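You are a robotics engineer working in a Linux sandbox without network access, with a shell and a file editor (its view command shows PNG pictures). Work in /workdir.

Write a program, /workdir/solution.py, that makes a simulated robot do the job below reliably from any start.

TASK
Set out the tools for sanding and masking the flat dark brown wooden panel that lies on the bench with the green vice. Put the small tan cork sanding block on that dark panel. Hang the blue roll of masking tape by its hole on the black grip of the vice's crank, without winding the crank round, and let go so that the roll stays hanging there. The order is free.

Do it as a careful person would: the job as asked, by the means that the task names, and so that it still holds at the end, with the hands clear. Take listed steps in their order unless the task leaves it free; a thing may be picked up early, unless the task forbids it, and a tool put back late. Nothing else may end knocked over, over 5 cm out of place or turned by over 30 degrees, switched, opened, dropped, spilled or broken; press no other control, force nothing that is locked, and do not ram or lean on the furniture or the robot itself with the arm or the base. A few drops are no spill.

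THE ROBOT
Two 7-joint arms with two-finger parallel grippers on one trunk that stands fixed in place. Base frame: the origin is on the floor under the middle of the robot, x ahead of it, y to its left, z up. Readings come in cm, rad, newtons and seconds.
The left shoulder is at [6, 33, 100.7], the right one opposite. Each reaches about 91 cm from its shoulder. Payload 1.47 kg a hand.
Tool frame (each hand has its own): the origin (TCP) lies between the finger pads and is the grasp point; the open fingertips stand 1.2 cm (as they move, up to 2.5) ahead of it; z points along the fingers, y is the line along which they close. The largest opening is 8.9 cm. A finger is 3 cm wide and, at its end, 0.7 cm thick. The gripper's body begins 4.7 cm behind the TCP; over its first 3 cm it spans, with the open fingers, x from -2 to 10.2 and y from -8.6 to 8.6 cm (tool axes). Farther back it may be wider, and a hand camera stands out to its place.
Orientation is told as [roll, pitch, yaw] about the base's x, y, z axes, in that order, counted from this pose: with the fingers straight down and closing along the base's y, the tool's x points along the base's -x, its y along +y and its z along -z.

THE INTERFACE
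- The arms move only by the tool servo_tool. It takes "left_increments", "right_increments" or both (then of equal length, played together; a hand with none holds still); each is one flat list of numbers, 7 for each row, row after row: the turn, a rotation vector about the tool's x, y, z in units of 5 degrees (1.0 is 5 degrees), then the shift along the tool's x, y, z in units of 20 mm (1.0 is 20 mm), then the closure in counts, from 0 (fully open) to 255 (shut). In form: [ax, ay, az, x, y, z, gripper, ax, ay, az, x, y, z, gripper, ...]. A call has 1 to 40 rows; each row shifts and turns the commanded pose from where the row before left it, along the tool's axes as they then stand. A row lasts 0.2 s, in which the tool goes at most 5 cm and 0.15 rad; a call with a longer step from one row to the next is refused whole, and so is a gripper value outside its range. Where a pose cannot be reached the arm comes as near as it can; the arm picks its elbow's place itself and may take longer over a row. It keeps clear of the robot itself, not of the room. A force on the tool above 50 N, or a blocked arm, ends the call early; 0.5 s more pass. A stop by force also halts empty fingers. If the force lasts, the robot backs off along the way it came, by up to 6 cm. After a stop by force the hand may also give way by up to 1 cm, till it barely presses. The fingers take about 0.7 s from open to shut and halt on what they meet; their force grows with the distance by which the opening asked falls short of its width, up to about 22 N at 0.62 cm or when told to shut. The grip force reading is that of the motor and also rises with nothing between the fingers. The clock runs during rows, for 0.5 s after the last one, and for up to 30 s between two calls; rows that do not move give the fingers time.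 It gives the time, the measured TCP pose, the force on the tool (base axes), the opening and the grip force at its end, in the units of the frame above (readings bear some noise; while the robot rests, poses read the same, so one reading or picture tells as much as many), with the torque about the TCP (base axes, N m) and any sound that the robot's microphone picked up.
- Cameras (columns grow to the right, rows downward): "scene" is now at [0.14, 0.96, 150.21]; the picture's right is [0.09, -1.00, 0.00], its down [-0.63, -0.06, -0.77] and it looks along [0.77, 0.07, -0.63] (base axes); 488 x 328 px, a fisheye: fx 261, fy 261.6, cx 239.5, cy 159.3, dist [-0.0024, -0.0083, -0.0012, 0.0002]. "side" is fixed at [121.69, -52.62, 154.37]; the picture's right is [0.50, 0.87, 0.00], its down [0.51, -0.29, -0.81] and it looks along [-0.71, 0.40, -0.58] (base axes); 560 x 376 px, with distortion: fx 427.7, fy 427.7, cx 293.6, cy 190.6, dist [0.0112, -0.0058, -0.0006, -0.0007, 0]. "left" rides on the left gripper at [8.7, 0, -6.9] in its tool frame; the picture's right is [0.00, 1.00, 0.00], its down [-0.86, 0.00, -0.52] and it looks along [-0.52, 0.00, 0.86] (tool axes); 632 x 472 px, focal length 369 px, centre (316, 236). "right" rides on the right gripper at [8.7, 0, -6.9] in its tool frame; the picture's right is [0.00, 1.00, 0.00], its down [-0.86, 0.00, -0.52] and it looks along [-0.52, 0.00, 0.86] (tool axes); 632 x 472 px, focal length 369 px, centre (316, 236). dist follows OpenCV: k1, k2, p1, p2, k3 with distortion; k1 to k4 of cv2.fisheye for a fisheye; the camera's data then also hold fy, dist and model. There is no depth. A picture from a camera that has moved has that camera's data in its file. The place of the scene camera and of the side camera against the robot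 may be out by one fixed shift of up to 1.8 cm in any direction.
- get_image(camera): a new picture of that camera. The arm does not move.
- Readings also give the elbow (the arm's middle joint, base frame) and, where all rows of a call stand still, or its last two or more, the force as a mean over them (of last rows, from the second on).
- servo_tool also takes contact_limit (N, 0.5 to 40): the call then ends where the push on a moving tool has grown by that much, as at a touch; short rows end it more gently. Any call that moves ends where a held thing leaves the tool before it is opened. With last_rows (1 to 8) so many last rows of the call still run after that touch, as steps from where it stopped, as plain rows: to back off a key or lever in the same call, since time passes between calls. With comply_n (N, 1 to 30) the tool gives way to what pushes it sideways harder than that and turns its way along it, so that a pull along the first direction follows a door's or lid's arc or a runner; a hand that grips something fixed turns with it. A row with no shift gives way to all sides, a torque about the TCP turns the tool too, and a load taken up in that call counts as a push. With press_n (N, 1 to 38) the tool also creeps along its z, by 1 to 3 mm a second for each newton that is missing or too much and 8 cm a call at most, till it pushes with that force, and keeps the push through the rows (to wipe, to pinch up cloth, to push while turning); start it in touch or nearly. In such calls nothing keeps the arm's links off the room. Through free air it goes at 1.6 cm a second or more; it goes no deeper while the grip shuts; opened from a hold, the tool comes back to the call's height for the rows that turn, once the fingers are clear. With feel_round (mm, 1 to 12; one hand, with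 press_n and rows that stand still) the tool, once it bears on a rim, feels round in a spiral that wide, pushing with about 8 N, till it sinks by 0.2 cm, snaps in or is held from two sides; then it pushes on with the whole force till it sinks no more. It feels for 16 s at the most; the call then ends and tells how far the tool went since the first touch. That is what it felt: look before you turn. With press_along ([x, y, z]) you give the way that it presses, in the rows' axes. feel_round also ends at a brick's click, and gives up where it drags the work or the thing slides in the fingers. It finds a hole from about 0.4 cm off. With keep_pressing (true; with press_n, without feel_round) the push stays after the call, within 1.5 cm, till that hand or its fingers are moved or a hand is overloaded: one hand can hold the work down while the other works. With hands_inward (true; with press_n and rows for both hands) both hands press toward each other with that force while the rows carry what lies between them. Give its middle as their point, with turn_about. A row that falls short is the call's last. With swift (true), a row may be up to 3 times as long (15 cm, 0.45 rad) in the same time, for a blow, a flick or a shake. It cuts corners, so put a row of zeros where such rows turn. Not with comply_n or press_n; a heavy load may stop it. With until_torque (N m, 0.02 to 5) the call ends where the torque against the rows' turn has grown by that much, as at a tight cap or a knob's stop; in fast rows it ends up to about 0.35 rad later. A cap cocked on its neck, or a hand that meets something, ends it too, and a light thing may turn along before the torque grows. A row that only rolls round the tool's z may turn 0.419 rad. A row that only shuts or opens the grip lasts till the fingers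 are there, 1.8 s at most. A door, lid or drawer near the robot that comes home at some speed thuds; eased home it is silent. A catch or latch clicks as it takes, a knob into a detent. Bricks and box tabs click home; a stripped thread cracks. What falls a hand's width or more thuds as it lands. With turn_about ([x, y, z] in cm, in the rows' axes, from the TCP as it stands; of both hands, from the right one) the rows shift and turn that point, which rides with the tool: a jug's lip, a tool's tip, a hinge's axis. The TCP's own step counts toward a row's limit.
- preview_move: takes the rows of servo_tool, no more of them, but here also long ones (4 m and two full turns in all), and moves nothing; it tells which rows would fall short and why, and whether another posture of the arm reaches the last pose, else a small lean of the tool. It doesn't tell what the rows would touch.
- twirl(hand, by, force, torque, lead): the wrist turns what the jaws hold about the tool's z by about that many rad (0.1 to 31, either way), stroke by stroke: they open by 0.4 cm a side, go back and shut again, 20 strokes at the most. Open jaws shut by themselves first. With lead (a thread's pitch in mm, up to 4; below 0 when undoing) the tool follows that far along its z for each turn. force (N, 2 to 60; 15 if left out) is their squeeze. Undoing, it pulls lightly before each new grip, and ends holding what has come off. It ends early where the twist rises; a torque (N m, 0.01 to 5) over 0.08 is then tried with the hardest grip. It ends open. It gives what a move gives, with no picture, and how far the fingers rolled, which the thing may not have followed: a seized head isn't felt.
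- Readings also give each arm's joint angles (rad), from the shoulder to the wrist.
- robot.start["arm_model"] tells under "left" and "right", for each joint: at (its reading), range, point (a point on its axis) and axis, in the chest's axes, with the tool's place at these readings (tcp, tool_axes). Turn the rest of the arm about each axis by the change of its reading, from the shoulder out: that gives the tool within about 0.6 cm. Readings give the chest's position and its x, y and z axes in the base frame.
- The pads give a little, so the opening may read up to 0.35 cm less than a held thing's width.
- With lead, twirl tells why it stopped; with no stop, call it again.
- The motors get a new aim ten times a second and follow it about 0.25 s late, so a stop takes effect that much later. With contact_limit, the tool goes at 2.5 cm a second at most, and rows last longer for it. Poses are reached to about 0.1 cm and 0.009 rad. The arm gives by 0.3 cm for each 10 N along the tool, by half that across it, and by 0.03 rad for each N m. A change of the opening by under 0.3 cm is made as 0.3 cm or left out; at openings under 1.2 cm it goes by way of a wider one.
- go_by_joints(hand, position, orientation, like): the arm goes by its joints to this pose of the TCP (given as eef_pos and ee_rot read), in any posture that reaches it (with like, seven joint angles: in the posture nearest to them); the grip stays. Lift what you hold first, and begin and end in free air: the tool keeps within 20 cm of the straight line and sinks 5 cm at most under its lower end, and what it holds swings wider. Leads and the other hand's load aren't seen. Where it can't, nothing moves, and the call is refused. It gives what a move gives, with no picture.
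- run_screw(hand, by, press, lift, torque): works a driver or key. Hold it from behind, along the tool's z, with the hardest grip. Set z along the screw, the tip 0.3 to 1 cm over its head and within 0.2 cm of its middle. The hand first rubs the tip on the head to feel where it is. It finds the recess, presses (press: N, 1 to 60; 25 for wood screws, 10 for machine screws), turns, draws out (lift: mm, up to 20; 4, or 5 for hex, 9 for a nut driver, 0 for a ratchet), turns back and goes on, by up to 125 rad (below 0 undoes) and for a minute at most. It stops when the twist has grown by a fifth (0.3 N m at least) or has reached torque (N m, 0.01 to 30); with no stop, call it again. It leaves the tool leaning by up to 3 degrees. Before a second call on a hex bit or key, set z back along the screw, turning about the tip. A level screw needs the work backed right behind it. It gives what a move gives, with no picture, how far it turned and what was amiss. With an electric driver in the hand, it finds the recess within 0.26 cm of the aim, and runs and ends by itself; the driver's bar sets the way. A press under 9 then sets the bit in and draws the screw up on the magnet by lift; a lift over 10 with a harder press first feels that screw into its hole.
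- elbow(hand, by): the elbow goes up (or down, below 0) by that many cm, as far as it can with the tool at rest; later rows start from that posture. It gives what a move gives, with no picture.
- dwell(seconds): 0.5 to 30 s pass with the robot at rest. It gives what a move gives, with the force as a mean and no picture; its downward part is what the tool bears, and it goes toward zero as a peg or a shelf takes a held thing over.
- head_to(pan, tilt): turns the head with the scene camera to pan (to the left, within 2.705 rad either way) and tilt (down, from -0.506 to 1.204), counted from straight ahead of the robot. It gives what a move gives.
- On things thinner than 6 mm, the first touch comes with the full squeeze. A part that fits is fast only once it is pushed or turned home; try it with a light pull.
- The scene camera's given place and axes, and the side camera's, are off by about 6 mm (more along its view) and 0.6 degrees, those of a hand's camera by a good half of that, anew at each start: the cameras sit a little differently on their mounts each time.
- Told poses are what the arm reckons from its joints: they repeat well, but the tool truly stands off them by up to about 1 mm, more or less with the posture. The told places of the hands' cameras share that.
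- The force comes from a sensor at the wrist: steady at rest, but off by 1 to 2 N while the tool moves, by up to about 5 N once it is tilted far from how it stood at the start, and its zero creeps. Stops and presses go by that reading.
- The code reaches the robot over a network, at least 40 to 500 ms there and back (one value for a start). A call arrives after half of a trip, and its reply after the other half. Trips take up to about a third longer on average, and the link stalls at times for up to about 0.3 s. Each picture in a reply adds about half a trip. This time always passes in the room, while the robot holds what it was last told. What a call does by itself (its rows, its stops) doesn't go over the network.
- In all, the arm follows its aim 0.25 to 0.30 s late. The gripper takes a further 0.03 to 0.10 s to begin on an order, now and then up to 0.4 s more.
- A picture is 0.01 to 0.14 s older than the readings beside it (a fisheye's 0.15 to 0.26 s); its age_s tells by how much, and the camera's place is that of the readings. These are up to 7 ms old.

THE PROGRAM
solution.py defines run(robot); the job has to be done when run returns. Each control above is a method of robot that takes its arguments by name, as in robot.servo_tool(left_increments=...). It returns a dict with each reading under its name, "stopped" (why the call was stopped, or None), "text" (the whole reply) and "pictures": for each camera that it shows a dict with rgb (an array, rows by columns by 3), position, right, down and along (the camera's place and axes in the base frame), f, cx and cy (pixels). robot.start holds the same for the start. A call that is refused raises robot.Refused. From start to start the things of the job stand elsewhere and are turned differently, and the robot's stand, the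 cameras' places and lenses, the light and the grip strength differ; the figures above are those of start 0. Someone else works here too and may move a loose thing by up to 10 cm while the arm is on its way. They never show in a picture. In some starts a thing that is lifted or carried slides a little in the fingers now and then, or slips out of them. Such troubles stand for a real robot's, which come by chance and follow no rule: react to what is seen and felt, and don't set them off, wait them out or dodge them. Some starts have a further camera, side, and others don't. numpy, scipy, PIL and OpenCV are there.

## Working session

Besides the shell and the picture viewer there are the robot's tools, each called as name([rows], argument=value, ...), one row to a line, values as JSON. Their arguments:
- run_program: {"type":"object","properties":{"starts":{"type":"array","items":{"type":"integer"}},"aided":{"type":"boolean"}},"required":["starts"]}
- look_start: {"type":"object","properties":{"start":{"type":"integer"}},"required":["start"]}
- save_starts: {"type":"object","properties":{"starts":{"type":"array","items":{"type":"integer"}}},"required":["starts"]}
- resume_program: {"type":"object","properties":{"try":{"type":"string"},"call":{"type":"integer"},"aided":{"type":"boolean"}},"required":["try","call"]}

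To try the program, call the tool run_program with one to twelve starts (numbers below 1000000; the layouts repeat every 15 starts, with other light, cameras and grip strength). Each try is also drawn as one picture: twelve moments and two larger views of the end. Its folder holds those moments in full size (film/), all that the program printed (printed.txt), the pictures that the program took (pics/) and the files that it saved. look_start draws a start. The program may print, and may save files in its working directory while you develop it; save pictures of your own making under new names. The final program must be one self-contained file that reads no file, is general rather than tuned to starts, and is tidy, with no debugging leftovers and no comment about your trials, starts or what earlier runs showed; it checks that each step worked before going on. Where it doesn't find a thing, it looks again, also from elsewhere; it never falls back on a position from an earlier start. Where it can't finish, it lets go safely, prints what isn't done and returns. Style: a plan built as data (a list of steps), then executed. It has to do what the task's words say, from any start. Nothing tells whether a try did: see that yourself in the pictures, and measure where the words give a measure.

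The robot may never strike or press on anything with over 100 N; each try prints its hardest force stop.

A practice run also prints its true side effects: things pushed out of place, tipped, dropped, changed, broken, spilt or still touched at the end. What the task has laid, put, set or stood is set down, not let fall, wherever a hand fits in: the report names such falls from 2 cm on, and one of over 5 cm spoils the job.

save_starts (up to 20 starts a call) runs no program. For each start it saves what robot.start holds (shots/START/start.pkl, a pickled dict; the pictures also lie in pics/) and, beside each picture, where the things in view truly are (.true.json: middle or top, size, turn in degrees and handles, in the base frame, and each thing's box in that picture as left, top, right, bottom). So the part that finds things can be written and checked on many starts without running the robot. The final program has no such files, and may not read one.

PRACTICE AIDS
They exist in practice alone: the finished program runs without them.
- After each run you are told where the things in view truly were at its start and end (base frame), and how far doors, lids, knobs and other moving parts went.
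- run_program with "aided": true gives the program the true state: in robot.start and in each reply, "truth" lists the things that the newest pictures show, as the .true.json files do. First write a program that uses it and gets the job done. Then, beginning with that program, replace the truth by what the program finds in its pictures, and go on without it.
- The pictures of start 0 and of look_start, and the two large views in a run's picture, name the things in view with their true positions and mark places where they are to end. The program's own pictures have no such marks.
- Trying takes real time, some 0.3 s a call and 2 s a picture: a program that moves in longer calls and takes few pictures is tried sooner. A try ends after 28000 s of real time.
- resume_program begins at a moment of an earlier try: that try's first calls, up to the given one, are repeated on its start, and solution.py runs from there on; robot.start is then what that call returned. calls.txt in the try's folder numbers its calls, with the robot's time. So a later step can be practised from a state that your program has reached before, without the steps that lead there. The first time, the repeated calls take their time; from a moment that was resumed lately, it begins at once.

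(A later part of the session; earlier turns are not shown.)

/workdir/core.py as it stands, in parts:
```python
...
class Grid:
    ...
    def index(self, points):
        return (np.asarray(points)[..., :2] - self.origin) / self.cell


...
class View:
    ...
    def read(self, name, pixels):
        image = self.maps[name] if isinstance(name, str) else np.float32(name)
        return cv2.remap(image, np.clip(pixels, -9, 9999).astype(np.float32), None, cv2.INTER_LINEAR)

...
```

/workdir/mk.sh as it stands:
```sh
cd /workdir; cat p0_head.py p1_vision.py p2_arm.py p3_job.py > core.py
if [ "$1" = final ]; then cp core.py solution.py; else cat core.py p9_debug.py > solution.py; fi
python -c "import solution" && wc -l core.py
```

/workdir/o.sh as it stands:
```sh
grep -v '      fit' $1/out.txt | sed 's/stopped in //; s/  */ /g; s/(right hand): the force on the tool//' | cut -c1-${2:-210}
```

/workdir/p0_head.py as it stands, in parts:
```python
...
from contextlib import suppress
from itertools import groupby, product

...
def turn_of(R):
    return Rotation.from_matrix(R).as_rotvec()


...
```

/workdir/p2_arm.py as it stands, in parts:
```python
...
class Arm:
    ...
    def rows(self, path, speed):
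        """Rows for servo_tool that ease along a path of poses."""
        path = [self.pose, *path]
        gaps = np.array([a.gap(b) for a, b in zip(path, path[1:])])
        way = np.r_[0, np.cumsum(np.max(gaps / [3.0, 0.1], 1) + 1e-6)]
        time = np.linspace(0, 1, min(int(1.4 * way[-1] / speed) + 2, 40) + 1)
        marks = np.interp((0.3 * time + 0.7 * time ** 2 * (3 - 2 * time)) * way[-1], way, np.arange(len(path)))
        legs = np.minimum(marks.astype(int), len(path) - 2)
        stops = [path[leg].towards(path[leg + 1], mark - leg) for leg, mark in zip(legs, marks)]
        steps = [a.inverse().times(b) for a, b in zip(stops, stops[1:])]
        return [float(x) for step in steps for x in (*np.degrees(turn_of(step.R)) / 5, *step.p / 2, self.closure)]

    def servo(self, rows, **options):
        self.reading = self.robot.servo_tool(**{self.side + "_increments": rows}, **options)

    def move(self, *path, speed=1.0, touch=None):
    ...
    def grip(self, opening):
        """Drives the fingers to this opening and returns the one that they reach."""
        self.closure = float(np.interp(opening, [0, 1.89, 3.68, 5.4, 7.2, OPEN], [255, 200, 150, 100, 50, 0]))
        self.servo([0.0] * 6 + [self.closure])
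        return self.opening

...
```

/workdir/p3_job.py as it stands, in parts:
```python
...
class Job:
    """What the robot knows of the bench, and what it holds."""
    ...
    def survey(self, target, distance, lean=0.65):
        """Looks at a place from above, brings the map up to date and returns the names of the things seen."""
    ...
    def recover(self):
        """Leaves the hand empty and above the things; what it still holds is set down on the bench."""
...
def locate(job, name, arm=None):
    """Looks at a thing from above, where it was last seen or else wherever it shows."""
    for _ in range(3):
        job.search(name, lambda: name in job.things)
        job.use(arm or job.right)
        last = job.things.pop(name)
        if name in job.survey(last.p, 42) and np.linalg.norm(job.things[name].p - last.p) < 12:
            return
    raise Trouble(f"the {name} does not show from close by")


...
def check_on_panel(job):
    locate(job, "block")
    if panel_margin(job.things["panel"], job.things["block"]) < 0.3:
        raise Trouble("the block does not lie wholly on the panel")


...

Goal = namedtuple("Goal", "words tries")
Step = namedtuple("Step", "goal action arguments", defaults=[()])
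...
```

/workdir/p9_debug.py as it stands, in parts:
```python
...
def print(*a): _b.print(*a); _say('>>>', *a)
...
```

```bash
cd /workdir && python - <<'E'
s=open('p2_arm.py').read()
s=s.replace("time = np.linspace(0, 1, min(int(1.4 * way[-1] / speed) + 2, 40) + 1)","time = np.linspace(0, 1, int(1.4 * way[-1] / speed) + 3)")
s=s.replace('''        return [float(x) for step in steps for x in (*np.degrees(turn_of(step.R)) / 5, *step.p / 2, self.closure)]

    def servo(self, rows, **options):
        self.reading = self.robot.servo_tool(**{self.side + "_increments": rows}, **options)
''','''        return np.array([[*np.degrees(turn_of(step.R)) / 5, *step.p / 2, self.closure] for step in steps])

    def servo(self, rows, **options):
        for part in np.array_split(rows, -(-len(rows) // 40)):
            self.reading = self.robot.servo_tool(**{self.side + "_increments": part.ravel().tolist()}, **options)
            if self.reading["stopped"]:
                break
''')
s=s.replace("self.servo([0.0] * 6 + [self.closure])","self.servo([[0.0] * 6 + [self.closure]])")
open('p2_arm.py','w').write(s)
s=open('p3_job.py').read()
s=s.replace('''    """Looks at a thing from above, where it was last seen or else wherever it shows."""
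''','''    """Looks at a thing from above, where it was last seen or else wherever it shows.  Returns all that was seen."""
''')
s=s.replace('''        if name in job.survey(last.p, 42) and np.linalg.norm(job.things[name].p - last.p) < 12:
            return
''','''        seen = job.survey(last.p, 42)
        if name in seen and np.linalg.norm(job.things[name].p - last.p) < 12:
            return seen
''')
s=s.replace('''    locate(job, "block")
    if panel_margin''','''    if "panel" not in locate(job, "block"):
        locate(job, "panel")
    if panel_margin''')
old=s[s.index('Goal = namedtuple'):]
s=s.replace(old,'''Goal = namedtuple("Goal", "words tries otherwise", defaults=[None])
Step = namedtuple("Step", "goal action arguments", defaults=[()])

READY = Goal("get ready and find the vice", 2)
BLOCK_ON_PANEL = Goal("put the cork block on the dark panel", 9)
ROLL_ON_GRIP = Goal("hang the roll of tape on the crank's grip", 9)
BLOCK_STAYS = Goal("see that the block still lies on the panel", 1, otherwise=BLOCK_ON_PANEL)
HANDS_CLEAR = Goal("take the hands clear", 2)

PLAN = [
    Step(READY, make_room),
    Step(READY, measure_grip),
    Step(BLOCK_ON_PANEL, locate, ["panel"]),
    Step(BLOCK_ON_PANEL, locate, ["block"]),
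    Step(BLOCK_ON_PANEL, choose_arm, ["block"]),
    Step(BLOCK_ON_PANEL, pick_up, ["block"]),
    Step(BLOCK_ON_PANEL, lay_on_panel),
    Step(BLOCK_ON_PANEL, check_on_panel),
    Step(ROLL_ON_GRIP, measure_grip),
    Step(ROLL_ON_GRIP, locate, ["roll"]),
    Step(ROLL_ON_GRIP, choose_arm, ["roll"]),
    Step(ROLL_ON_GRIP, pick_up, ["roll"]),
    Step(ROLL_ON_GRIP, carry_to_grip),
    Step(ROLL_ON_GRIP, hang_on_grip),
    Step(ROLL_ON_GRIP, check_hanging),
    Step(BLOCK_STAYS, check_on_panel),
    Step(HANDS_CLEAR, clear_hands),
]


def pursue(job, goal):
    """Takes a goal's steps in turn; where one fails, makes safe and begins them again.  Tells whether all worked."""
    for _ in range(goal.tries):
        try:
            for step in PLAN:
                if step.goal is goal:
                    step.action(job, *step.arguments)
            return True
        except (Trouble, job.robot.Refused) as trouble:
            print(f"While trying to {goal.words}: {trouble}")
            job.recover()
            if isinstance(trouble, Missing):
                break
    return goal.otherwise is not None and pursue(job, goal.otherwise)


def run(robot):
    job, done = Job(robot), {}
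    for goal in dict.fromkeys(step.goal for step in PLAN):
        done[goal.otherwise or goal] = pursue(job, goal)
    for goal, worked in done.items():
        print(("Done: " if worked else "NOT DONE: ") + goal.words)
''')
open('p3_job.py','w').write(s)
s=open('p0_head.py').read()
s=s.replace("import groupby, product","import product")
open('p0_head.py','w').write(s)
E
sh mk.sh
```

```text
1129 core.py
```

run_program(starts=[15,16,19,22,23,28,29,25], aided=true)

```text
start 15: the program ran to its end; ended at 134 s after 73 calls; force stops 0; side effects: none; picture: runs/011_start15/film.png
truly, at the start (base frame, cm): cork sanding block middle [56.5, -15.2, 89.7], turned 141.0 degrees; walnut top panel middle [78.0, -39.1, 88.9], turned -90.0 degrees; masking tape middle [70.0, 0.6, 89.2], turned -54.0 degrees; bench vice crank middle [44.9, 15.0, 97.3], turned to 0.0 degrees (shut 0.0, open 2400.0); bench vice jaw middle [52.8, 15.0, 95.4], slid to 0.0 (shut 0.0, open 6.0); wooden dowel middle [53.5, -34.4, 88.7], turned -90.0 degrees; parts bin middle [57.5, -35.1, 91.6], turned -90.0 degrees; wooden dowel middle [57.0, -35.5, 88.7], turned -90.0 degrees; wooden dowel middle [60.5, -35.7, 88.7], turned -90.0 degrees; brass spike middle [53.5, -45.5, 89.5], turned -90.0 degrees; brass spike middle [57.0, -45.6, 89.5], turned -90.0 degrees; parts bin middle [57.5, -45.6, 91.6], turned -90.0 degrees
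truly, at the end (base frame, cm): cork sanding block middle [77.9, -38.6, 91.5], turned -90.0 degrees; walnut top panel middle [78.0, -39.1, 88.9], turned -90.0 degrees; masking tape middle [42.9, 15.0, 97.2], turned -90.0 degrees; rubber foot middle [53.5, -56.1, 88.8], turned -90.0 degrees; brass spike middle [53.5, -45.6, 89.5], turned -91.0 degrees; parts bin middle [57.5, -56.1, 91.6], turned -90.0 degrees; parts bin middle [57.5, -45.8, 91.6], turned -91.0 degrees; brass spike middle [57.0, -45.8, 89.5], turned -91.0 degrees; rubber foot middle [57.0, -56.7, 88.8], turned -90.0 degrees
truly, parts that move: bench vice crank turns from 0 (shut) to 2400 (open) degrees: 0 at the start, 0 to 0 on the way, 0 at the end; bench vice jaw slides from 0 (shut) to 60 (open) mm: 0 at the start, 0 to 0 on the way, 0 at the end
While trying to put the cork block on the dark panel: the block has moved
Done: get ready and find the vice
Done: put the cork block on the dark panel
Done: hang the roll of tape on the crank's grip
Done: take the hands clear

start 16: the program ran to its end; ended at 139 s after 80 calls; force stops 0; side effects: none; picture: runs/011_start16/film.png
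truly, at the start (base frame, cm): cork sanding block middle [79.8, -7.1, 89.7], turned -121.0 degrees; walnut top panel middle [77.4, -30.4, 88.9], turned 76.0 degrees; masking tape middle [59.7, -7.9, 89.2], turned 103.0 degrees; bench vice crank middle [44.9, 20.0, 97.3], turned to 0.0 degrees (shut 0.0, open 2400.0); bench vice jaw middle [52.8, 20.0, 95.4], slid to 0.0 (shut 0.0, open 6.0); wooden dowel middle [53.5, -26.6, 88.7], turned -90.0 degrees; parts bin middle [57.5, -27.3, 91.6], turned -90.0 degrees; wooden dowel middle [57.0, -27.7, 88.7], turned -90.0 degrees; wooden dowel middle [60.5, -27.9, 88.7], turned -90.0 degrees; brass spike middle [53.5, -37.7, 89.5], turned -90.0 degrees; parts bin middle [57.5, -37.8, 91.6], turned -90.0 degrees; brass spike middle [57.0, -37.8, 89.5], turned -90.0 degrees; brass spike middle [60.5, -37.6, 89.5], turned -90.0 degrees
truly, at the end (base frame, cm): cork sanding block middle [77.3, -30.4, 91.5], turned -105.0 degrees; walnut top panel middle [77.4, -30.4, 88.9], turned 76.0 degrees; masking tape middle [42.9, 20.0, 97.2], turned 89.0 degrees; first woofer screw middle [68.3, -64.4, 104.3], slid to 0.0 (shut 0.0, open 1.4); rubber foot middle [53.5, -48.3, 88.8], turned -90.0 degrees; parts bin middle [57.5, -48.3, 91.6], turned -90.0 degrees; rubber foot middle [57.0, -48.9, 88.8], turned -90.0 degrees; brass spike middle [53.5, -37.7, 89.5], turned -90.0 degrees; bench vice crank middle [44.9, 20.0, 97.3], turned to 0.0 degrees (shut 0.0, open 2400.0)
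truly, parts that move: bench vice crank turns from 0 (shut) to 2400 (open) degrees: 0 at the start, 0 to 0 on the way, 0 at the end; bench vice jaw slides from 0 (shut) to 60 (open) mm: 0 at the start, 0 to 0 on the way, 0 at the end; first woofer screw slides from 0 (shut) to 14 (open) mm: 0 at the start, 0 to 0 on the way, 0 at the end
While trying to put the cork block on the dark panel: the block slid down in the fingers
Done: get ready and find the vice
Done: put the cork block on the dark panel
Done: hang the roll of tape on the crank's grip
Done: take the hands clear

start 19: the program ran to its end; ended at 241 s after 138 calls; force stops 0; side effects: none; picture: runs/011_start19/film.png
truly, at the start (base frame, cm): cork sanding block middle [65.8, -61.2, 89.7], turned 4.0 degrees; walnut top panel middle [32.5, -84.7, 88.9], turned -124.0 degrees; masking tape middle [52.2, -44.3, 89.2], turned -55.0 degrees; parts bin middle [15.1, -73.3, 91.6], turned -135.0 degrees; parts bin middle [22.6, -65.8, 91.6], turned -135.0 degrees; bench vice crank middle [49.4, -21.1, 97.3], turned to 0.0 degrees (shut 0.0, open 2400.0); rubber foot middle [17.8, -74.9, 88.8], turned -135.0 degrees; rubber foot middle [14.4, -73.3, 88.8], turned -135.0 degrees; brass spike middle [22.2, -65.5, 89.5], turned -135.0 degrees; brass spike middle [24.8, -67.8, 89.5], turned -135.0 degrees; rubber foot middle [12.3, -70.4, 88.8], turned -135.0 degrees; brass spike middle [19.8, -62.9, 89.5], turned -135.0 degrees; parts bin middle [30.0, -58.4, 91.6], turned -135.0 degrees; wooden dowel middle [31.7, -60.9, 88.7], turned -135.0 degrees; wooden dowel middle [29.4, -58.3, 88.7], turned -135.0 degrees; wooden dowel middle [27.7, -55.1, 88.7], turned -135.0 degrees
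truly, at the end (base frame, cm): cork sanding block middle [32.5, -85.1, 91.5], turned 12.0 degrees; walnut top panel middle [32.5, -84.7, 88.9], turned -124.0 degrees; masking tape middle [48.0, -19.7, 97.2], turned -134.0 degrees; parts bin middle [30.0, -58.4, 91.6], turned -135.0 degrees; wooden dowel middle [27.7, -55.1, 88.7], turned -135.0 degrees; wooden dowel middle [29.4, -58.3, 88.7], turned -135.0 degrees; wooden dowel middle [31.7, -60.9, 88.7], turned -135.0 degrees; parts bin middle [22.6, -65.8, 91.6], turned -135.0 degrees; brass spike middle [24.8, -67.8, 89.5], turned -135.0 degrees; brass spike middle [22.2, -65.5, 89.5], turned -135.0 degrees; brass spike middle [19.8, -62.9, 89.5], turned -135.0 degrees
truly, parts that move: bench vice crank turns from 0 (shut) to 2400 (open) degrees: 0 at the start, 0 to 0 on the way, 0 at the end; first woofer screw slides from 0 (shut) to 14 (open) mm: 0 at the start, 0 to 0 on the way, 0 at the end; bench vice jaw slides from 0 (shut) to 60 (open) mm: 0 at the start, 0 to 0 on the way, 0 at the end; fourth woofer screw slides from 0 (shut) to 14 (open) mm: 0 at the start, 0 to 0 on the way, 0 at the end; third woofer screw slides from 0 (shut) to 14 (open) mm: 0 at the start, 0 to 0 on the way, 0 at the end
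While trying to put the cork block on the dark panel: the block has moved
While trying to put the cork block on the dark panel: stopped in row 7 (right hand): the held thing left the tool; the commanded pose is now the measured one
While trying to hang the roll of tape on the crank's grip: the right arm fell short of its aim
While trying to hang the roll of tape on the crank's grip: the right arm fell short of its aim
Done: get ready and find the vice
Done: put the cork block on the dark panel
Done: hang the roll of tape on the crank's grip
Done: take the hands clear

start 22: the program ran to its end; ended at 113 s after 62 calls; force stops 0; side effects: none; picture: runs/011_start22/film.png
truly, at the start (base frame, cm): cork sanding block middle [74.5, -4.4, 89.7], turned -86.0 degrees; walnut top panel middle [77.9, -48.7, 88.9], turned 77.0 degrees; masking tape middle [54.2, -11.2, 89.2], turned 93.0 degrees; bench vice crank middle [44.9, 15.0, 97.3], turned to 0.0 degrees (shut 0.0, open 2400.0); wooden dowel middle [53.5, -31.3, 88.7], turned -90.0 degrees; bench vice jaw middle [52.8, 15.0, 95.4], slid to 0.0 (shut 0.0, open 6.0); parts bin middle [57.5, -32.0, 91.6], turned -90.0 degrees; wooden dowel middle [57.0, -32.4, 88.7], turned -90.0 degrees; brass spike middle [53.5, -42.4, 89.5], turned -90.0 degrees; wooden dowel middle [60.5, -32.6, 88.7], turned -90.0 degrees; parts bin middle [57.5, -42.5, 91.6], turned -90.0 degrees; brass spike middle [57.0, -42.5, 89.5], turned -90.0 degrees; rubber foot middle [53.5, -53.0, 88.8], turned -90.0 degrees; parts bin middle [57.5, -53.0, 91.6], turned -90.0 degrees; rubber foot middle [57.0, -53.6, 88.8], turned -90.0 degrees
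truly, at the end (base frame, cm): cork sanding block middle [78.3, -48.8, 91.5], turned -103.0 degrees; walnut top panel middle [77.9, -48.7, 88.9], turned 77.0 degrees; masking tape middle [42.9, 15.0, 97.3], turned 91.0 degrees; rubber foot middle [53.5, -53.0, 88.8], turned -90.0 degrees; first woofer screw middle [68.3, -69.4, 104.3], slid to 0.0 (shut 0.0, open 1.4); parts bin middle [57.5, -53.0, 91.6], turned -90.0 degrees; brass spike middle [53.5, -42.4, 89.5], turned -90.0 degrees; rubber foot middle [57.0, -53.6, 88.8], turned -90.0 degrees; parts bin middle [57.5, -42.5, 91.6], turned -90.0 degrees; brass spike middle [57.0, -42.5, 89.5], turned -90.0 degrees
truly, parts that move: bench vice crank turns from 0 (shut) to 2400 (open) degrees: 0 at the start, 0 to 0 on the way, 0 at the end; bench vice jaw slides from 0 (shut) to 60 (open) mm: 0 at the start, 0 to 0 on the way, 0 at the end; first woofer screw slides from 0 (shut) to 14 (open) mm: 0 at the start, 0 to 0 on the way, 0 at the end; fourth woofer screw slides from 0 (shut) to 14 (open) mm: 0 at the start, 0 to 0 on the way, 0 at the end
Done: get ready and find the vice
Done: put the cork block on the dark panel
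Done: hang the roll of tape on the crank's grip
Done: take the hands clear

start 23: the program ran to its end; ended at 101 s after 62 calls; force stops 0; side effects: none; picture: runs/011_start23/film.png
truly, at the start (base frame, cm): cork sanding block middle [81.1, -23.8, 89.7], turned 94.0 degrees; walnut top panel middle [80.1, -47.0, 88.9], turned 93.0 degrees; masking tape middle [58.6, -14.6, 89.2], turned -41.0 degrees; bench vice crank middle [44.9, 10.0, 97.3], turned to 0.0 degrees (shut 0.0, open 2400.0); bench vice jaw middle [52.8, 10.0, 95.4], slid to 0.0 (shut 0.0, open 6.0); wooden dowel middle [53.5, -29.4, 88.7], turned -90.0 degrees; parts bin middle [57.5, -30.1, 91.6], turned -90.0 degrees; wooden dowel middle [57.0, -30.5, 88.7], turned -90.0 degrees; brass spike middle [53.5, -40.5, 89.5], turned -90.0 degrees; wooden dowel middle [60.5, -30.7, 88.7], turned -90.0 degrees; parts bin middle [57.5, -40.6, 91.6], turned -90.0 degrees; brass spike middle [57.0, -40.6, 89.5], turned -90.0 degrees; brass spike middle [60.5, -40.4, 89.5], turned -90.0 degrees; rubber foot middle [53.5, -51.1, 88.8], turned -90.0 degrees
truly, at the end (base frame, cm): cork sanding block middle [79.9, -47.2, 91.5], turned 93.0 degrees; walnut top panel middle [80.1, -47.0, 88.9], turned 93.0 degrees; masking tape middle [42.8, 10.0, 97.2], turned -90.0 degrees; rubber foot middle [53.5, -51.1, 88.8], turned -90.0 degrees; parts bin middle [57.5, -51.1, 91.6], turned -90.0 degrees; brass spike middle [53.5, -40.5, 89.5], turned -90.0 degrees; rubber foot middle [57.0, -51.7, 88.8], turned -90.0 degrees; parts bin middle [57.5, -40.6, 91.6], turned -90.0 degrees
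truly, parts that move: bench vice crank turns from 0 (shut) to 2400 (open) degrees: 0 at the start, 0 to 0 on the way, 0 at the end; bench vice jaw slides from 0 (shut) to 60 (open) mm: 0 at the start, 0 to 0 on the way, 0 at the end; first woofer screw slides from 0 (shut) to 14 (open) mm: 0 at the start, 0 to 0 on the way, 0 at the end; fourth woofer screw slides from 0 (shut) to 14 (open) mm: 0 at the start, 0 to 0 on the way, 0 at the end
Done: get ready and find the vice
Done: put the cork block on the dark panel
Done: hang the roll of tape on the crank's grip
Done: take the hands clear

start 28: the program ran to its end; ended at 113 s after 62 calls; force stops 0; side effects: none; picture: runs/011_start28/film.png
truly, at the start (base frame, cm): cork sanding block middle [90.0, -7.4, 89.7], turned -86.0 degrees; walnut top panel middle [84.3, -30.4, 88.9], turned 74.0 degrees; masking tape middle [67.0, -1.1, 89.2], turned 4.0 degrees; bench vice crank middle [49.9, 15.0, 97.3], turned to 0.0 degrees (shut 0.0, open 2400.0); bench vice jaw middle [57.8, 15.0, 95.4], slid to 0.0 (shut 0.0, open 6.0); wooden dowel middle [58.5, -20.0, 88.7], turned -90.0 degrees; parts bin middle [62.5, -20.7, 91.6], turned -90.0 degrees; wooden dowel middle [62.0, -21.1, 88.7], turned -90.0 degrees; brass spike middle [58.5, -31.1, 89.5], turned -90.0 degrees; wooden dowel middle [65.5, -21.3, 88.7], turned -90.0 degrees; brass spike middle [62.0, -31.2, 89.5], turned -90.0 degrees; parts bin middle [62.5, -31.2, 91.6], turned -90.0 degrees; brass spike middle [65.5, -31.0, 89.5], turned -90.0 degrees; rubber foot middle [58.5, -41.7, 88.8], turned -90.0 degrees
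truly, at the end (base frame, cm): cork sanding block middle [83.8, -30.7, 91.5], turned -46.0 degrees; walnut top panel middle [84.3, -30.4, 88.9], turned 74.0 degrees; masking tape middle [47.8, 15.0, 97.2], turned -96.0 degrees
truly, parts that move: bench vice crank turns from 0 (shut) to 2400 (open) degrees: 0 at the start, 0 to 0 on the way, 0 at the end; bench vice jaw slides from 0 (shut) to 60 (open) mm: 0 at the start, 0 to 0 on the way, 0 at the end
Done: get ready and find the vice
Done: put the cork block on the dark panel
Done: hang the roll of tape on the crank's grip
Done: take the hands clear

start 29: the program ran to its end; ended at 128 s after 62 calls; force stops 0; side effects: none; picture: runs/011_start29/film.png
truly, at the start (base frame, cm): cork sanding block middle [53.3, -65.6, 89.7], turned -35.0 degrees; walnut top panel middle [33.8, -84.7, 88.9], turned -153.0 degrees; masking tape middle [44.2, -47.9, 89.2], turned 69.0 degrees; bench vice crank middle [49.4, -21.1, 97.3], turned to 0.0 degrees (shut 0.0, open 2400.0); parts bin middle [25.2, -63.2, 91.6], turned -135.0 degrees; wooden dowel middle [24.6, -63.1, 88.7], turned -135.0 degrees; wooden dowel middle [26.9, -65.7, 88.7], turned -135.0 degrees; bench vice jaw middle [55.0, -26.7, 95.4], slid to 0.0 (shut 0.0, open 6.0); parts bin middle [17.7, -70.6, 91.6], turned -135.0 degrees
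truly, at the end (base frame, cm): cork sanding block middle [33.7, -85.1, 91.5], turned -153.0 degrees; walnut top panel middle [33.8, -84.7, 88.9], turned -153.0 degrees; masking tape middle [48.0, -19.7, 97.3], turned 44.0 degrees; parts bin middle [25.2, -63.2, 91.6], turned -135.0 degrees; wooden dowel middle [22.9, -59.9, 88.7], turned -135.0 degrees; wooden dowel middle [24.6, -63.1, 88.7], turned -135.0 degrees; wooden dowel middle [26.9, -65.7, 88.7], turned -135.0 degrees
truly, parts that move: bench vice crank turns from 0 (shut) to 2400 (open) degrees: 0 at the start, 0 to 0 on the way, 0 at the end; bench vice jaw slides from 0 (shut) to 60 (open) mm: 0 at the start, 0 to 0 on the way, 0 at the end; first woofer screw slides from 0 (shut) to 14 (open) mm: 0 at the start, 0 to 0 on the way, 0 at the end; fourth woofer screw slides from 0 (shut) to 14 (open) mm: 0 at the start, 0 to 0 on the way, 0 at the end; second woofer screw slides from 0 (shut) to 14 (open) mm: 0 at the start, 0 to 0 on the way, 0 at the end
Done: get ready and find the vice
Done: put the cork block on the dark panel
Done: hang the roll of tape on the crank's grip
Done: take the hands clear

start 25: the program ran to its end; ended at 105 s after 64 calls; force stops 0; side effects: none; picture: runs/011_start25/film.png
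truly, at the start (base frame, cm): cork sanding block middle [93.1, -12.4, 89.7], turned 98.0 degrees; walnut top panel middle [77.1, -33.6, 88.9], turned 99.0 degrees; masking tape middle [68.8, -9.4, 89.2], turned -133.0 degrees; bench vice crank middle [44.9, 15.0, 97.3], turned to 0.0 degrees (shut 0.0, open 2400.0); wooden dowel middle [53.5, -23.7, 88.7], turned -90.0 degrees; bench vice jaw middle [52.8, 15.0, 95.4], slid to 0.0 (shut 0.0, open 6.0); parts bin middle [57.5, -24.4, 91.6], turned -90.0 degrees; wooden dowel middle [57.0, -24.8, 88.7], turned -90.0 degrees; brass spike middle [53.5, -34.8, 89.5], turned -90.0 degrees; wooden dowel middle [60.5, -25.0, 88.7], turned -90.0 degrees; parts bin middle [57.5, -34.9, 91.6], turned -90.0 degrees; brass spike middle [57.0, -34.9, 89.5], turned -90.0 degrees; brass spike middle [60.5, -34.7, 89.5], turned -90.0 degrees; rubber foot middle [53.5, -45.4, 88.8], turned -90.0 degrees; parts bin middle [57.5, -45.4, 91.6], turned -90.0 degrees; rubber foot middle [57.0, -46.0, 88.8], turned -90.0 degrees
truly, at the end (base frame, cm): cork sanding block middle [77.0, -33.7, 91.5], turned 23.0 degrees; walnut top panel middle [77.1, -33.6, 88.9], turned 99.0 degrees; masking tape middle [43.0, 15.0, 97.2], turned -90.0 degrees; rubber foot middle [53.5, -45.4, 88.8], turned -90.0 degrees; first woofer screw middle [68.3, -69.4, 104.3], slid to 0.0 (shut 0.0, open 1.4); parts bin middle [57.5, -45.4, 91.6], turned -90.0 degrees; rubber foot middle [57.0, -46.0, 88.8], turned -90.0 degrees
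truly, parts that move: bench vice crank turns from 0 (shut) to 2400 (open) degrees: 0 at the start, 0 to 0 on the way, 0 at the end; bench vice jaw slides from 0 (shut) to 60 (open) mm: 0 at the start, 0 to 0 on the way, 0 at the end; first woofer screw slides from 0 (shut) to 14 (open) mm: 0 at the start, 0 to 0 on the way, 0 at the end; fourth woofer screw slides from 0 (shut) to 14 (open) mm: 0 at the start, 0 to 0 on the way, 0 at the end
Done: get ready and find the vice
Done: put the cork block on the dark panel
Done: hang the roll of tape on the crank's grip
Done: take the hands clear
```

```bash
cd /workdir && sh o.sh runs/011_start15 230 | sed -n '/== locate panel/,/== check_on/p' | grep -v survey | sed "s/, ('waln.*//"; echo; sh o.sh runs/011_start19 230 | sed -n '/== locate roll/,$p' | grep -v survey | sed "s/('cork.*('mask/('mask/"
```

```text
== locate panel 1.6
 swing True t=19.7 r p=[ 42.36 8.28 129.2 ] yl=[0.85 0.8 ] q=[ 0.83 -0.23 0.02 1.72 0.02 0.85 -0.01] F=[-1.2, -0.8, -0.9] w=8.87 
 look 3 [('cork', [56.5, -15.2, 89.7], 141.0, 0)
 swing True t=22.4 r p=[ 57.68 -14. 129.12] yl=[0.35 0.8 ] q=[ 0.35 -0.23 0.01 1.72 0. 0.84 -0. ] F=[-1.4, -1.6, -0.7] w=8.87 
 look 4 [('cork', [56.5, -15.2, 89.7], 141.0, 0)
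 swing True t=24.2 r p=[ 70.72 -37.85 118.99] yl=[-0.08 0.65] q=[-0.07 0.13 0. 1.52 0. 0.84 0. ] F=[-0.5, -0.8, -0.5] w=8.87 
 look 5 [('cork', [56.5, -15.2, 89.7], 141.0, 0)
== locate block 2.8
 swing True t=27.1 r p=[ 49.81 -17.46 119. ] yl=[0.34 0.65] q=[-0.25 -0.56 0.43 2.13 0.39 0.9 -0.28] F=[-0.8, -0.6, -0.5] w=8.87 
 look 6 [('cork', [56.5, -15.2, 89.7], 141.0, 0)
== choose_arm block 3.2
== pick_up block 3.3
 grasp right 0.3 [ 56.48 -15.1 90.71] [0.89 0.14] 8.88 [-0.03 0. 1.01]
 grip 8.88 8.87
 move t=32.7 r p=[ 56.48 -15.06 100.7 ] yl=[0.89 0.14] q=[-0.16 0.12 0.5 1.83 0.02 1.09 -0.56] F=[-0.1, 0.0, -0.2] w=8.87 err [-0. 0.04 -0.01] top 119.0
 look 8 [('cork', [56.5, -15.2, 89.7], 141.0, 0)
 move t=34.6 r p=[ 56.37 -15.28 94.54] yl=[0.88 0.14] q=[-0.15 0.17 0.49 1.95 -0.01 0.93 -0.55] F=[0.0, 0.4, -0.1] w=8.87 err [-0.03 -0.05 0.03] top 94.5
 look 9 [('cork', [58.8, -21.1, 89.7], 131.0, 0)
>>> While trying to put the cork block on the dark panel: the block has moved
 move t=36.5 r p=[ 56.34 -15.32 102.52] yl=[0.88 0.14] q=[-0.15 0.11 0.49 1.79 0.02 1.14 -0.56] F=[-0.2, 0.4, -0.3] w=8.87 err [-0.03 -0.04 -0.02] top 102.5
== locate panel 3.8
 move t=40.5 r p=[ 70.64 -37.99 119.05] yl=[-0.08 0.65] q=[-0.3 0.14 0.25 1.51 -0.06 0.85 0.03] F=[-0.7, -1.2, -0.4] w=8.87 err [0.06 0.11 0.06] top 119.0
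 swing True t=41.7 r p=[ 70.58 -38.15 119.06] yl=[-0.08 0.65] q=[-0.11 0.13 0.04 1.52 -0.01 0.84 0. ] F=[-0.4, -0.6, -0.5] w=8.87 
 look 10 [('cork', [59.4, -22.8, 89.7], 131.0, 0)
== locate block 4.1
 swing True t=43.9 r p=[ 51.58 -22.56 118.94] yl=[0.23 0.65] q=[-0.34 -0.54 0.41 2.13 0.38 0.89 -0.28] F=[-0.4, -0.7, -0.4] w=8.87 
 look 11 [('cork', [59.4, -22.8, 89.7], 131.0, 0)
== choose_arm block 4.5
== pick_up block 4.7
 grasp right 3.9 [ 61.81 -20.45 90.71] [4.15 0.14] 8.88 [ 2.94 -0. 1.42]
 grip 8.88 8.87
 move t=53.2 r p=[ 61.85 -20.54 100.77] yl=[4.15 0.14] q=[-2.12 -0.75 1.92 1.31 0.57 1.59 2.01] F=[0.2, -0.1, -0.3] w=8.87 err [ 0.04 -0.09 0.06] top 119.0
 look 13 [('cork', [59.4, -22.8, 89.7], 131.0, 0)
 move t=55.0 r p=[ 61.77 -20.84 94.48] yl=[4.14 0.13] q=[-2.06 -0.79 1.92 1.48 0.63 1.44 1.98] F=[-0.1, -0.6, -0.3] w=8.87 err [-0.04 -0.08 -0.03] top 94.5
 look 14 [('cork', [59.4, -22.8, 89.7], 131.0, 0)
 move t=56.3 r p=[ 61.9 -20.73 94.14] yl=[4.14 0.14] q=[-2.08 -0.81 1.93 1.46 0.63 1.45 1.99] F=[0.2, 0.1, 0.0] w=8.87 err [ 0.05 0.03 -0.07] top 94.2
 move t=58.3 r p=[ 61.86 -20.68 90.76] yl=[4.15 0.13] q=[-2.07 -0.82 1.97 1.54 0.65 1.35 1.97] F=[0.3, 0.2, -0.1] w=8.87 err [0.01 0.08 0.05] top 90.7
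 grip 0 6.19
 move t=61.5 r p=[ 61.82 -20.73 93.24] yl=[4.15 0.13] q=[-2.07 -0.8 1.94 1.5 0.63 1.41 1.98] F=[0.5, 0.0, -1.0] w=6.19 err [-0.04 -0.03 -0.08] top 93.3
 look 15 [('cork', [60.1, -23.5, 92.1], 148.0, 0)
 hold [ 2.99 -0.02 1.81] tilt 0.17
== lay_on_panel 5.1
 move t=69.1 r p=[ 74.66 -38.57 95.24] yl=[0.01 0.17] q=[-2.81 -0.78 2.43 1.16 0.55 1.21 -0.34] F=[0.1, -0.3, -1.0] w=6.19 err [ 0.02 0.04 -0.04] top 98.5
 look 16 [('cork', [78.0, -38.6, 94.2], -90.0, 2)
 hold [ 3.05 -0.03 1.85] tilt 0.16
 move t=70.3 r p=[ 74.68 -38.6 94.87] yl=[0.01 0.17] q=[-2.8 -0.78 2.43 1.17 0.55 1.2 -0.35] F=[0.1, -0.3, -0.9] w=6.19 err [0.1 0.02 0.03] top 94.8
 move t=72.2 r p=[ 74.55 -38.66 92.68] yl=[0. 0.17] q=[-2.79 -0.8 2.42 1.22 0.57 1.15 -0.36] F=[0.0, 0.0, 0.6] w=6.19 row 6  changed by as much as was asked; the err [-0.03 -0.04 2.64] top 90.0
 grip 8.88 8.87
== check_on_panel 5.5

== locate roll 7.4
 swing True t=116.1 r p=[ 45.04 -42.78 118.92] yl=[-0.25 0.65] q=[-0.76 -0.76 0.33 2.27 0.42 0.98 -0.32] F=[0.0, -0.1, 0.0] w=8.89 
 look 25 [('mask', [52.2, -44.3, 89.2], -55.0, 0)]
== choose_arm roll 7.7
== pick_up roll 7.8
 grasp right 0.0 [ 50.54 -48.66 90.8 ] [-0.35 0. ] 4.6 [ 0. -4.57 1.55]
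 grip 4.6 4.6
 move t=121.4 r p=[ 50.5 -48.72 100.78] yl=[-0.35 -0. ] q=[-0.9 -0.02 0.55 1.94 0.01 1.22 0. ] F=[0.1, 0.5, -0.2] w=4.6 err [-0.04 -0.06 -0.02] top 119.0
 look 27 [('mask', [52.2, -44.3, 89.2], -55.0, 0)]
 move t=123.5 r p=[ 50.62 -48.64 94.71] yl=[-0.35 -0. ] q=[-0.88 0.04 0.55 2.06 -0.02 1.05 0.03] F=[-0.4, 0.3, 0.1] w=4.6 err [-0.01 0.02 0.11] top 94.6
 look 28 [('mask', [52.2, -44.3, 89.2], -55.0, 0)]
 move t=125.1 r p=[ 50.63 -48.67 94.28] yl=[-0.35 0. ] q=[-0.87 0.04 0.55 2.07 -0.03 1.03 0.03] F=[-0.1, -0.2, 0.0] w=4.6 err [-0.03 -0. -0.02] top 94.3
 move t=127.3 r p=[ 50.68 -48.66 90.78] yl=[-0.35 -0. ] q=[-0.86 0.09 0.54 2.12 -0.06 0.94 0.06] F=[-0.1, 0.1, -0.1] w=4.6 err [ 0.02 0.01 -0.02] top 90.8
 grip 0 2.0
 move t=130.2 r p=[ 50.68 -48.66 93.28] yl=[-0.35 -0. ] q=[-0.86 0.06 0.53 2.09 -0.04 1.01 0.04] F=[0.0, 0.0, -1.1] w=2.0 err [ 0. 0. -0.03] top 93.3
 look 29 [('mask', [52.1, -44.3, 91.7], -55.0, 0)]
 hold [ 0.04 -4.46 1.52] tilt 0.0
== carry_to_grip 8.1
 move t=135.5 r p=[ 32.24 -44.07 95.85] yl=[-0.55 0.74] q=[ 0.32 -1.7 -0.66 3.16 -1.24 1.22 0.95] F=[0.1, 0.7, -0.4] w=1.95 err [ -6.07 -27.22 -3. ] top 98.9
>>> While trying to hang the roll of tape on the crank's grip: the right arm fell short of its aim
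 grip 0 1.95
 move t=139.8 r p=[ 45.71 -51.19 93.33] yl=[-0.33 0.01] q=[ 1.24 -0.93 -1.33 2.15 -0.93 1.4 0.6 ] F=[-0.4, 0.1, -1.0] w=1.95 err [-0.02 0.09 0.06] top 95.8
 look 30 [('mask', [47.1, -47.0, 91.2], -59.0, 0)]
 hold [ 0.11 -4.32 2.03] tilt 0.01
 move t=141.4 r p=[ 45.75 -51.16 93.31] yl=[-0.33 0.01] q=[ 1.23 -0.94 -1.33 2.16 -0.93 1.39 0.6 ] F=[0.0, -0.1, -0.9] w=1.95 err [ 0.06 -0.03 0.03] top 93.3
 move t=143.4 r p=[ 45.67 -51.12 91.3 ] yl=[-0.32 0.01] q=[ 1.24 -0.94 -1.38 2.19 -0.95 1.35 0.6 ] F=[-0.3, 0.2, 0.1] w=1.95 row 5  changed by as much as was asked; the err [-0.02 0.01 1.02] top 90.3
 grip 4.0 4.0
 move t=146.4 r p=[ 45.65 -51.17 99.34] yl=[-0.32 0.01] q=[ 1.22 -0.9 -1.22 2.05 -0.83 1.51 0.55] F=[0.0, 0.4, 0.0] w=4.0 err [-0.02 -0.05 0.04] top 99.3
== measure_grip 8.6
== locate roll 8.6
 move t=149.4 r p=[ 40.25 -44.63 118.96] yl=[-0.33 0.65] q=[ 0.87 -1.13 -0.5 2.27 -0.93 1.45 0.74] F=[0.0, 0.2, 0.0] w=4.0 err [ 0. 0.07 -0.03] top 119.0
 swing True t=151.8 r p=[ 40.23 -44.73 118.96] yl=[-0.33 0.65] q=[-0.35 -0.84 0.01 2.35 0.02 0.99 -0.02] F=[-0.4, 0.3, 0.3] w=4.0 
 grip 8.88 8.89
 look 31 [('mask', [47.1, -46.8, 89.2], -59.0, 0)]
== choose_arm roll 9.0
== pick_up roll 9.0
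 grasp right 0.0 [ 45.46 -51.25 90.8 ] [-0.35 0. ] 4.6 [ 0. -4.57 1.55]
 grip 4.6 4.55
 move t=158.4 r p=[ 45.53 -51.29 100.85] yl=[-0.35 0. ] q=[-0.36 -0.14 -0.07 2.07 -0.01 1.2 -0.07] F=[-0.5, 0.3, -0.2] w=4.55 err [ 0.07 -0.04 0.05] top 119.0
 look 33 [('mask', [47.1, -46.8, 89.2], -59.0, 0)]
 move t=160.4 r p=[ 45.54 -51.27 94.63] yl=[-0.35 0. ] q=[-0.36 -0.09 -0.07 2.2 -0.01 1.03 -0.08] F=[-0.2, 0.4, 0.2] w=4.55 err [-0.01 -0.04 0.03] top 94.6
 look 34 [('mask', [47.1, -46.8, 89.2], -59.0, 0)]
 move t=162.1 r p=[ 45.64 -51.22 94.32] yl=[-0.35 -0. ] q=[-0.36 -0.08 -0.07 2.2 -0.01 1.02 -0.07] F=[0.0, 0.3, 0.0] w=4.55 err [0.08 0.01 0.02] top 94.3
 move t=164.3 r p=[ 45.52 -51.21 90.73] yl=[-0.35 0. ] q=[-0.36 -0.04 -0.07 2.27 -0. 0.91 -0.08] F=[0.0, 0.0, 0.0] w=4.55 err [-0.04 0.02 -0.07] top 90.8
 grip 0 2.0
 move t=167.2 r p=[ 45.46 -51.22 93.21] yl=[-0.35 0. ] q=[-0.36 -0.08 -0.07 2.23 -0.01 0.98 -0.07] F=[-0.1, -0.1, -0.9] w=2.0 err [-0.06 -0.01 -0.04] top 93.2
 look 35 [('mask', [47.0, -46.9, 91.7], -58.0, 0)]
 hold [ 0.06 -4.45 1.44] tilt 0.01
== carry_to_grip 9.3
 move t=171.6 r p=[ 32.37 -40.92 96.04] yl=[-0.56 0.77] q=[ 0.7 -1.81 -0.6 3.16 -1.32 1.53 1.2 ] F=[-0.1, 0.0, -0.6] w=1.95 err [ -6. -24.01 -2.8 ] top 98.8
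>>> While trying to hang the roll of tape on the crank's grip: the right arm fell short of its aim
 grip 0 1.95
 move t=175.9 r p=[ 42.57 -53.98 93.28] yl=[-0.42 0.01] q=[ 1.23 -1.32 -1.2 2.18 -1.16 1.7 0.76] F=[-0.3, -0.1, -0.9] w=2.0 err [ 0.1 -0.04 0.1 ] top 96.0
 look 36 [('mask', [44.3, -49.8, 91.7], -62.0, 1)]
 hold [ 0.05 -4.41 1.47] tilt 0.0
 move t=177.5 r p=[ 42.46 -53.88 92.63] yl=[-0.42 0.01] q=[ 1.23 -1.32 -1.22 2.19 -1.16 1.7 0.76] F=[-0.3, 0.1, -0.7] w=2.0 err [-0.04 0.02 -0.08] top 92.7
 move t=179.6 r p=[ 42.46 -53.87 90.78] yl=[-0.42 0.01] q=[ 1.22 -1.34 -1.25 2.21 -1.2 1.67 0.77] F=[-0.5, -0.1, 0.6] w=2.0 row 6  changed by as much as was asked; the err [-0.04 0.03 1.07] top 89.7
 grip 4.0 4.0
 move t=182.6 r p=[ 42.54 -53.84 98.8 ] yl=[-0.42 0.01] q=[ 1.26 -1.25 -1.11 2.07 -1.06 1.79 0.74] F=[-0.1, -0.2, -0.4] w=4.0 err [0.08 0.03 0.02] top 98.8
== measure_grip 9.7
== locate roll 9.7
 move t=185.8 r p=[ 37.64 -47.05 118.99] yl=[-0.41 0.65] q=[ 1.05 -1.31 -0.46 2.27 -1.08 1.71 0.87] F=[-0.4, 0.0, 0.0] w=4.0 err [ 0.03 -0.13 0. ] top 119.0
 swing True t=188.4 r p=[ 37.6 -46.93 118.94] yl=[-0.41 0.65] q=[-0.41 -0.9 -0.01 2.38 -0.01 1.02 0. ] F=[-0.6, 0.2, 0.1] w=4.0 
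 grip 8.88 8.89
 look 37 [('mask', [44.3, -49.7, 89.2], -62.0, 0)]
== choose_arm roll 10.1
== pick_up roll 10.1
 grasp right 0.0 [ 41.89 -53.77 90.8 ] [-0.52 0. ] 4.6 [ 0. -4.58 1.55]
 grip 4.6 4.55
 move t=195.0 r p=[ 41.86 -53.85 100.86] yl=[-0.53 0. ] q=[-0.45 -0.21 -0.08 2.14 -0.01 1.21 0.01] F=[0.3, 0.1, 0.0] w=4.55 err [-0.03 -0.08 0.06] top 119.0
 look 39 [('mask', [44.3, -49.7, 89.2], -62.0, 0)]
 move t=197.0 r p=[ 41.87 -53.74 94.53] yl=[-0.53 -0. ] q=[-0.44 -0.16 -0.08 2.27 -0.02 1.03 0.02] F=[0.0, 0.2, 0.0] w=4.55 err [-0.1 0.04 -0.07] top 94.6
 look 40 [('mask', [44.3, -49.7, 89.2], -62.0, 0)]
 move t=198.7 r p=[ 42.04 -53.78 94.32] yl=[-0.52 0. ] q=[-0.44 -0.15 -0.08 2.28 -0.01 1.02 0. ] F=[0.1, -0.1, -0.1] w=4.55 err [ 0.05 -0. 0.02] top 94.3
 move t=200.9 r p=[ 42.05 -53.8 90.8 ] yl=[-0.53 -0. ] q=[-0.44 -0.1 -0.09 2.33 -0.01 0.91 0.01] F=[0.1, 0.4, 0.3] w=4.55 err [ 0.06 -0.02 0. ] top 90.8
 grip 0 2.03
 move t=203.8 r p=[ 41.98 -53.81 93.34] yl=[-0.53 -0. ] q=[-0.44 -0.14 -0.08 2.29 -0.02 0.99 0.02] F=[0.0, 0.0, -0.8] w=2.03 err [-0.06 -0.02 0.02] top 93.3
 look 41 [('mask', [44.2, -49.8, 91.7], -63.0, 0)]
 hold [ 0.04 -4.46 1.55] tilt -0.0
== carry_to_grip 10.4
 move t=211.1 r p=[ 38.2 -16.81 98.82] yl=[-0.77 1.58] q=[ 1.23 0.07 -0.02 2.49 -1.23 1.79 2.6 ] F=[-0.6, 0.5, -1.1] w=2.03 err [-0.08 0.03 -0.04] top 98.9
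 look 42 [('mask', [42.5, -14.6, 98.7], -134.0, 90)]
 hold [ 0.01 -4.37 1.47] tilt -0.0
 move t=212.7 r p=[ 38.45 -16.88 98.92] yl=[-0.77 1.57] q=[ 1.22 0.07 -0.02 2.48 -1.23 1.78 2.59] F=[0.1, 0.1, -0.8] w=2.03 err [ 0.05 -0.05 0.03] top 98.9
== hang_on_grip 10.6
 move t=216.4 r p=[ 43.61 -21.9 98.82] yl=[-0.77 1.57] q=[ 1.1 0.01 -0.12 2.56 -1.42 1.66 2.58] F=[-0.3, 0.4, -0.9] w=2.03 err [-0.02 0.02 -0.07] top 98.9
 look 43 [('mask', [47.9, -19.7, 98.8], -134.0, 90)]
 hold [ 0.12 -4.37 1.51] tilt -0.01
 move t=219.8 r p=[ 43.77 -21.77 97.24] yl=[-0.77 1.57] q=[ 1.09 0.07 -0.12 2.55 -1.41 1.65 2.62] F=[-0.4, 0.2, 0.1] w=2.03 row 11  changed by as much as was asked; the err [ 0.03 -0.03 1. ] top 96.2
 grip 4.0 3.95
 move t=224.1 r p=[ 37.58 -15.87 97.26] yl=[-0.77 1.57] q=[ 1.21 0.13 0.02 2.46 -1.2 1.79 2.63] F=[-0.2, 0.2, -0.3] w=3.95 err [-0.03 0.01 0.02] top 97.2
== check_hanging 10.7
 look 44 [('mask', [48.0, -19.7, 97.2], -134.0, 90)]
== check_on_panel 10.7
 move t=234.2 r p=[ 29.1 -78.54 118.8 ] yl=[-1.1 0.65] q=[ 0.91 -1.36 -0.73 1.91 -1.56 1.85 0.8 ] F=[-0.1, 0.4, 0.2] w=3.95 err [-0.05 0.05 -0.19] top 119.0
 swing True t=237.0 r p=[ 29.17 -78.63 119.01] yl=[-1.1 0.65] q=[-0.68 -0.36 -0.34 2.01 -0.21 0.83 0.14] F=[-0.2, 0.1, 0.2] w=3.95 
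 grip 8.88 8.89
 look 45 [('mask', [48.0, -19.7, 97.2], -134.0, 90)]
== clear_hands 11.2
 swing True t=241.2 r p=[ 36.67 -51.84 128.08] yl=[-0.55 0.3 ] q=[-0.56 -0.44 0.01 1.63 0.01 1.65 -0. ] F=[-0.6, 0.6, 0.1] w=8.89 
>>> Done: get ready and find the vice
>>> Done: put the cork block on the dark panel
>>> Done: hang the roll of tape on the crank's grip
>>> Done: take the hands clear
```

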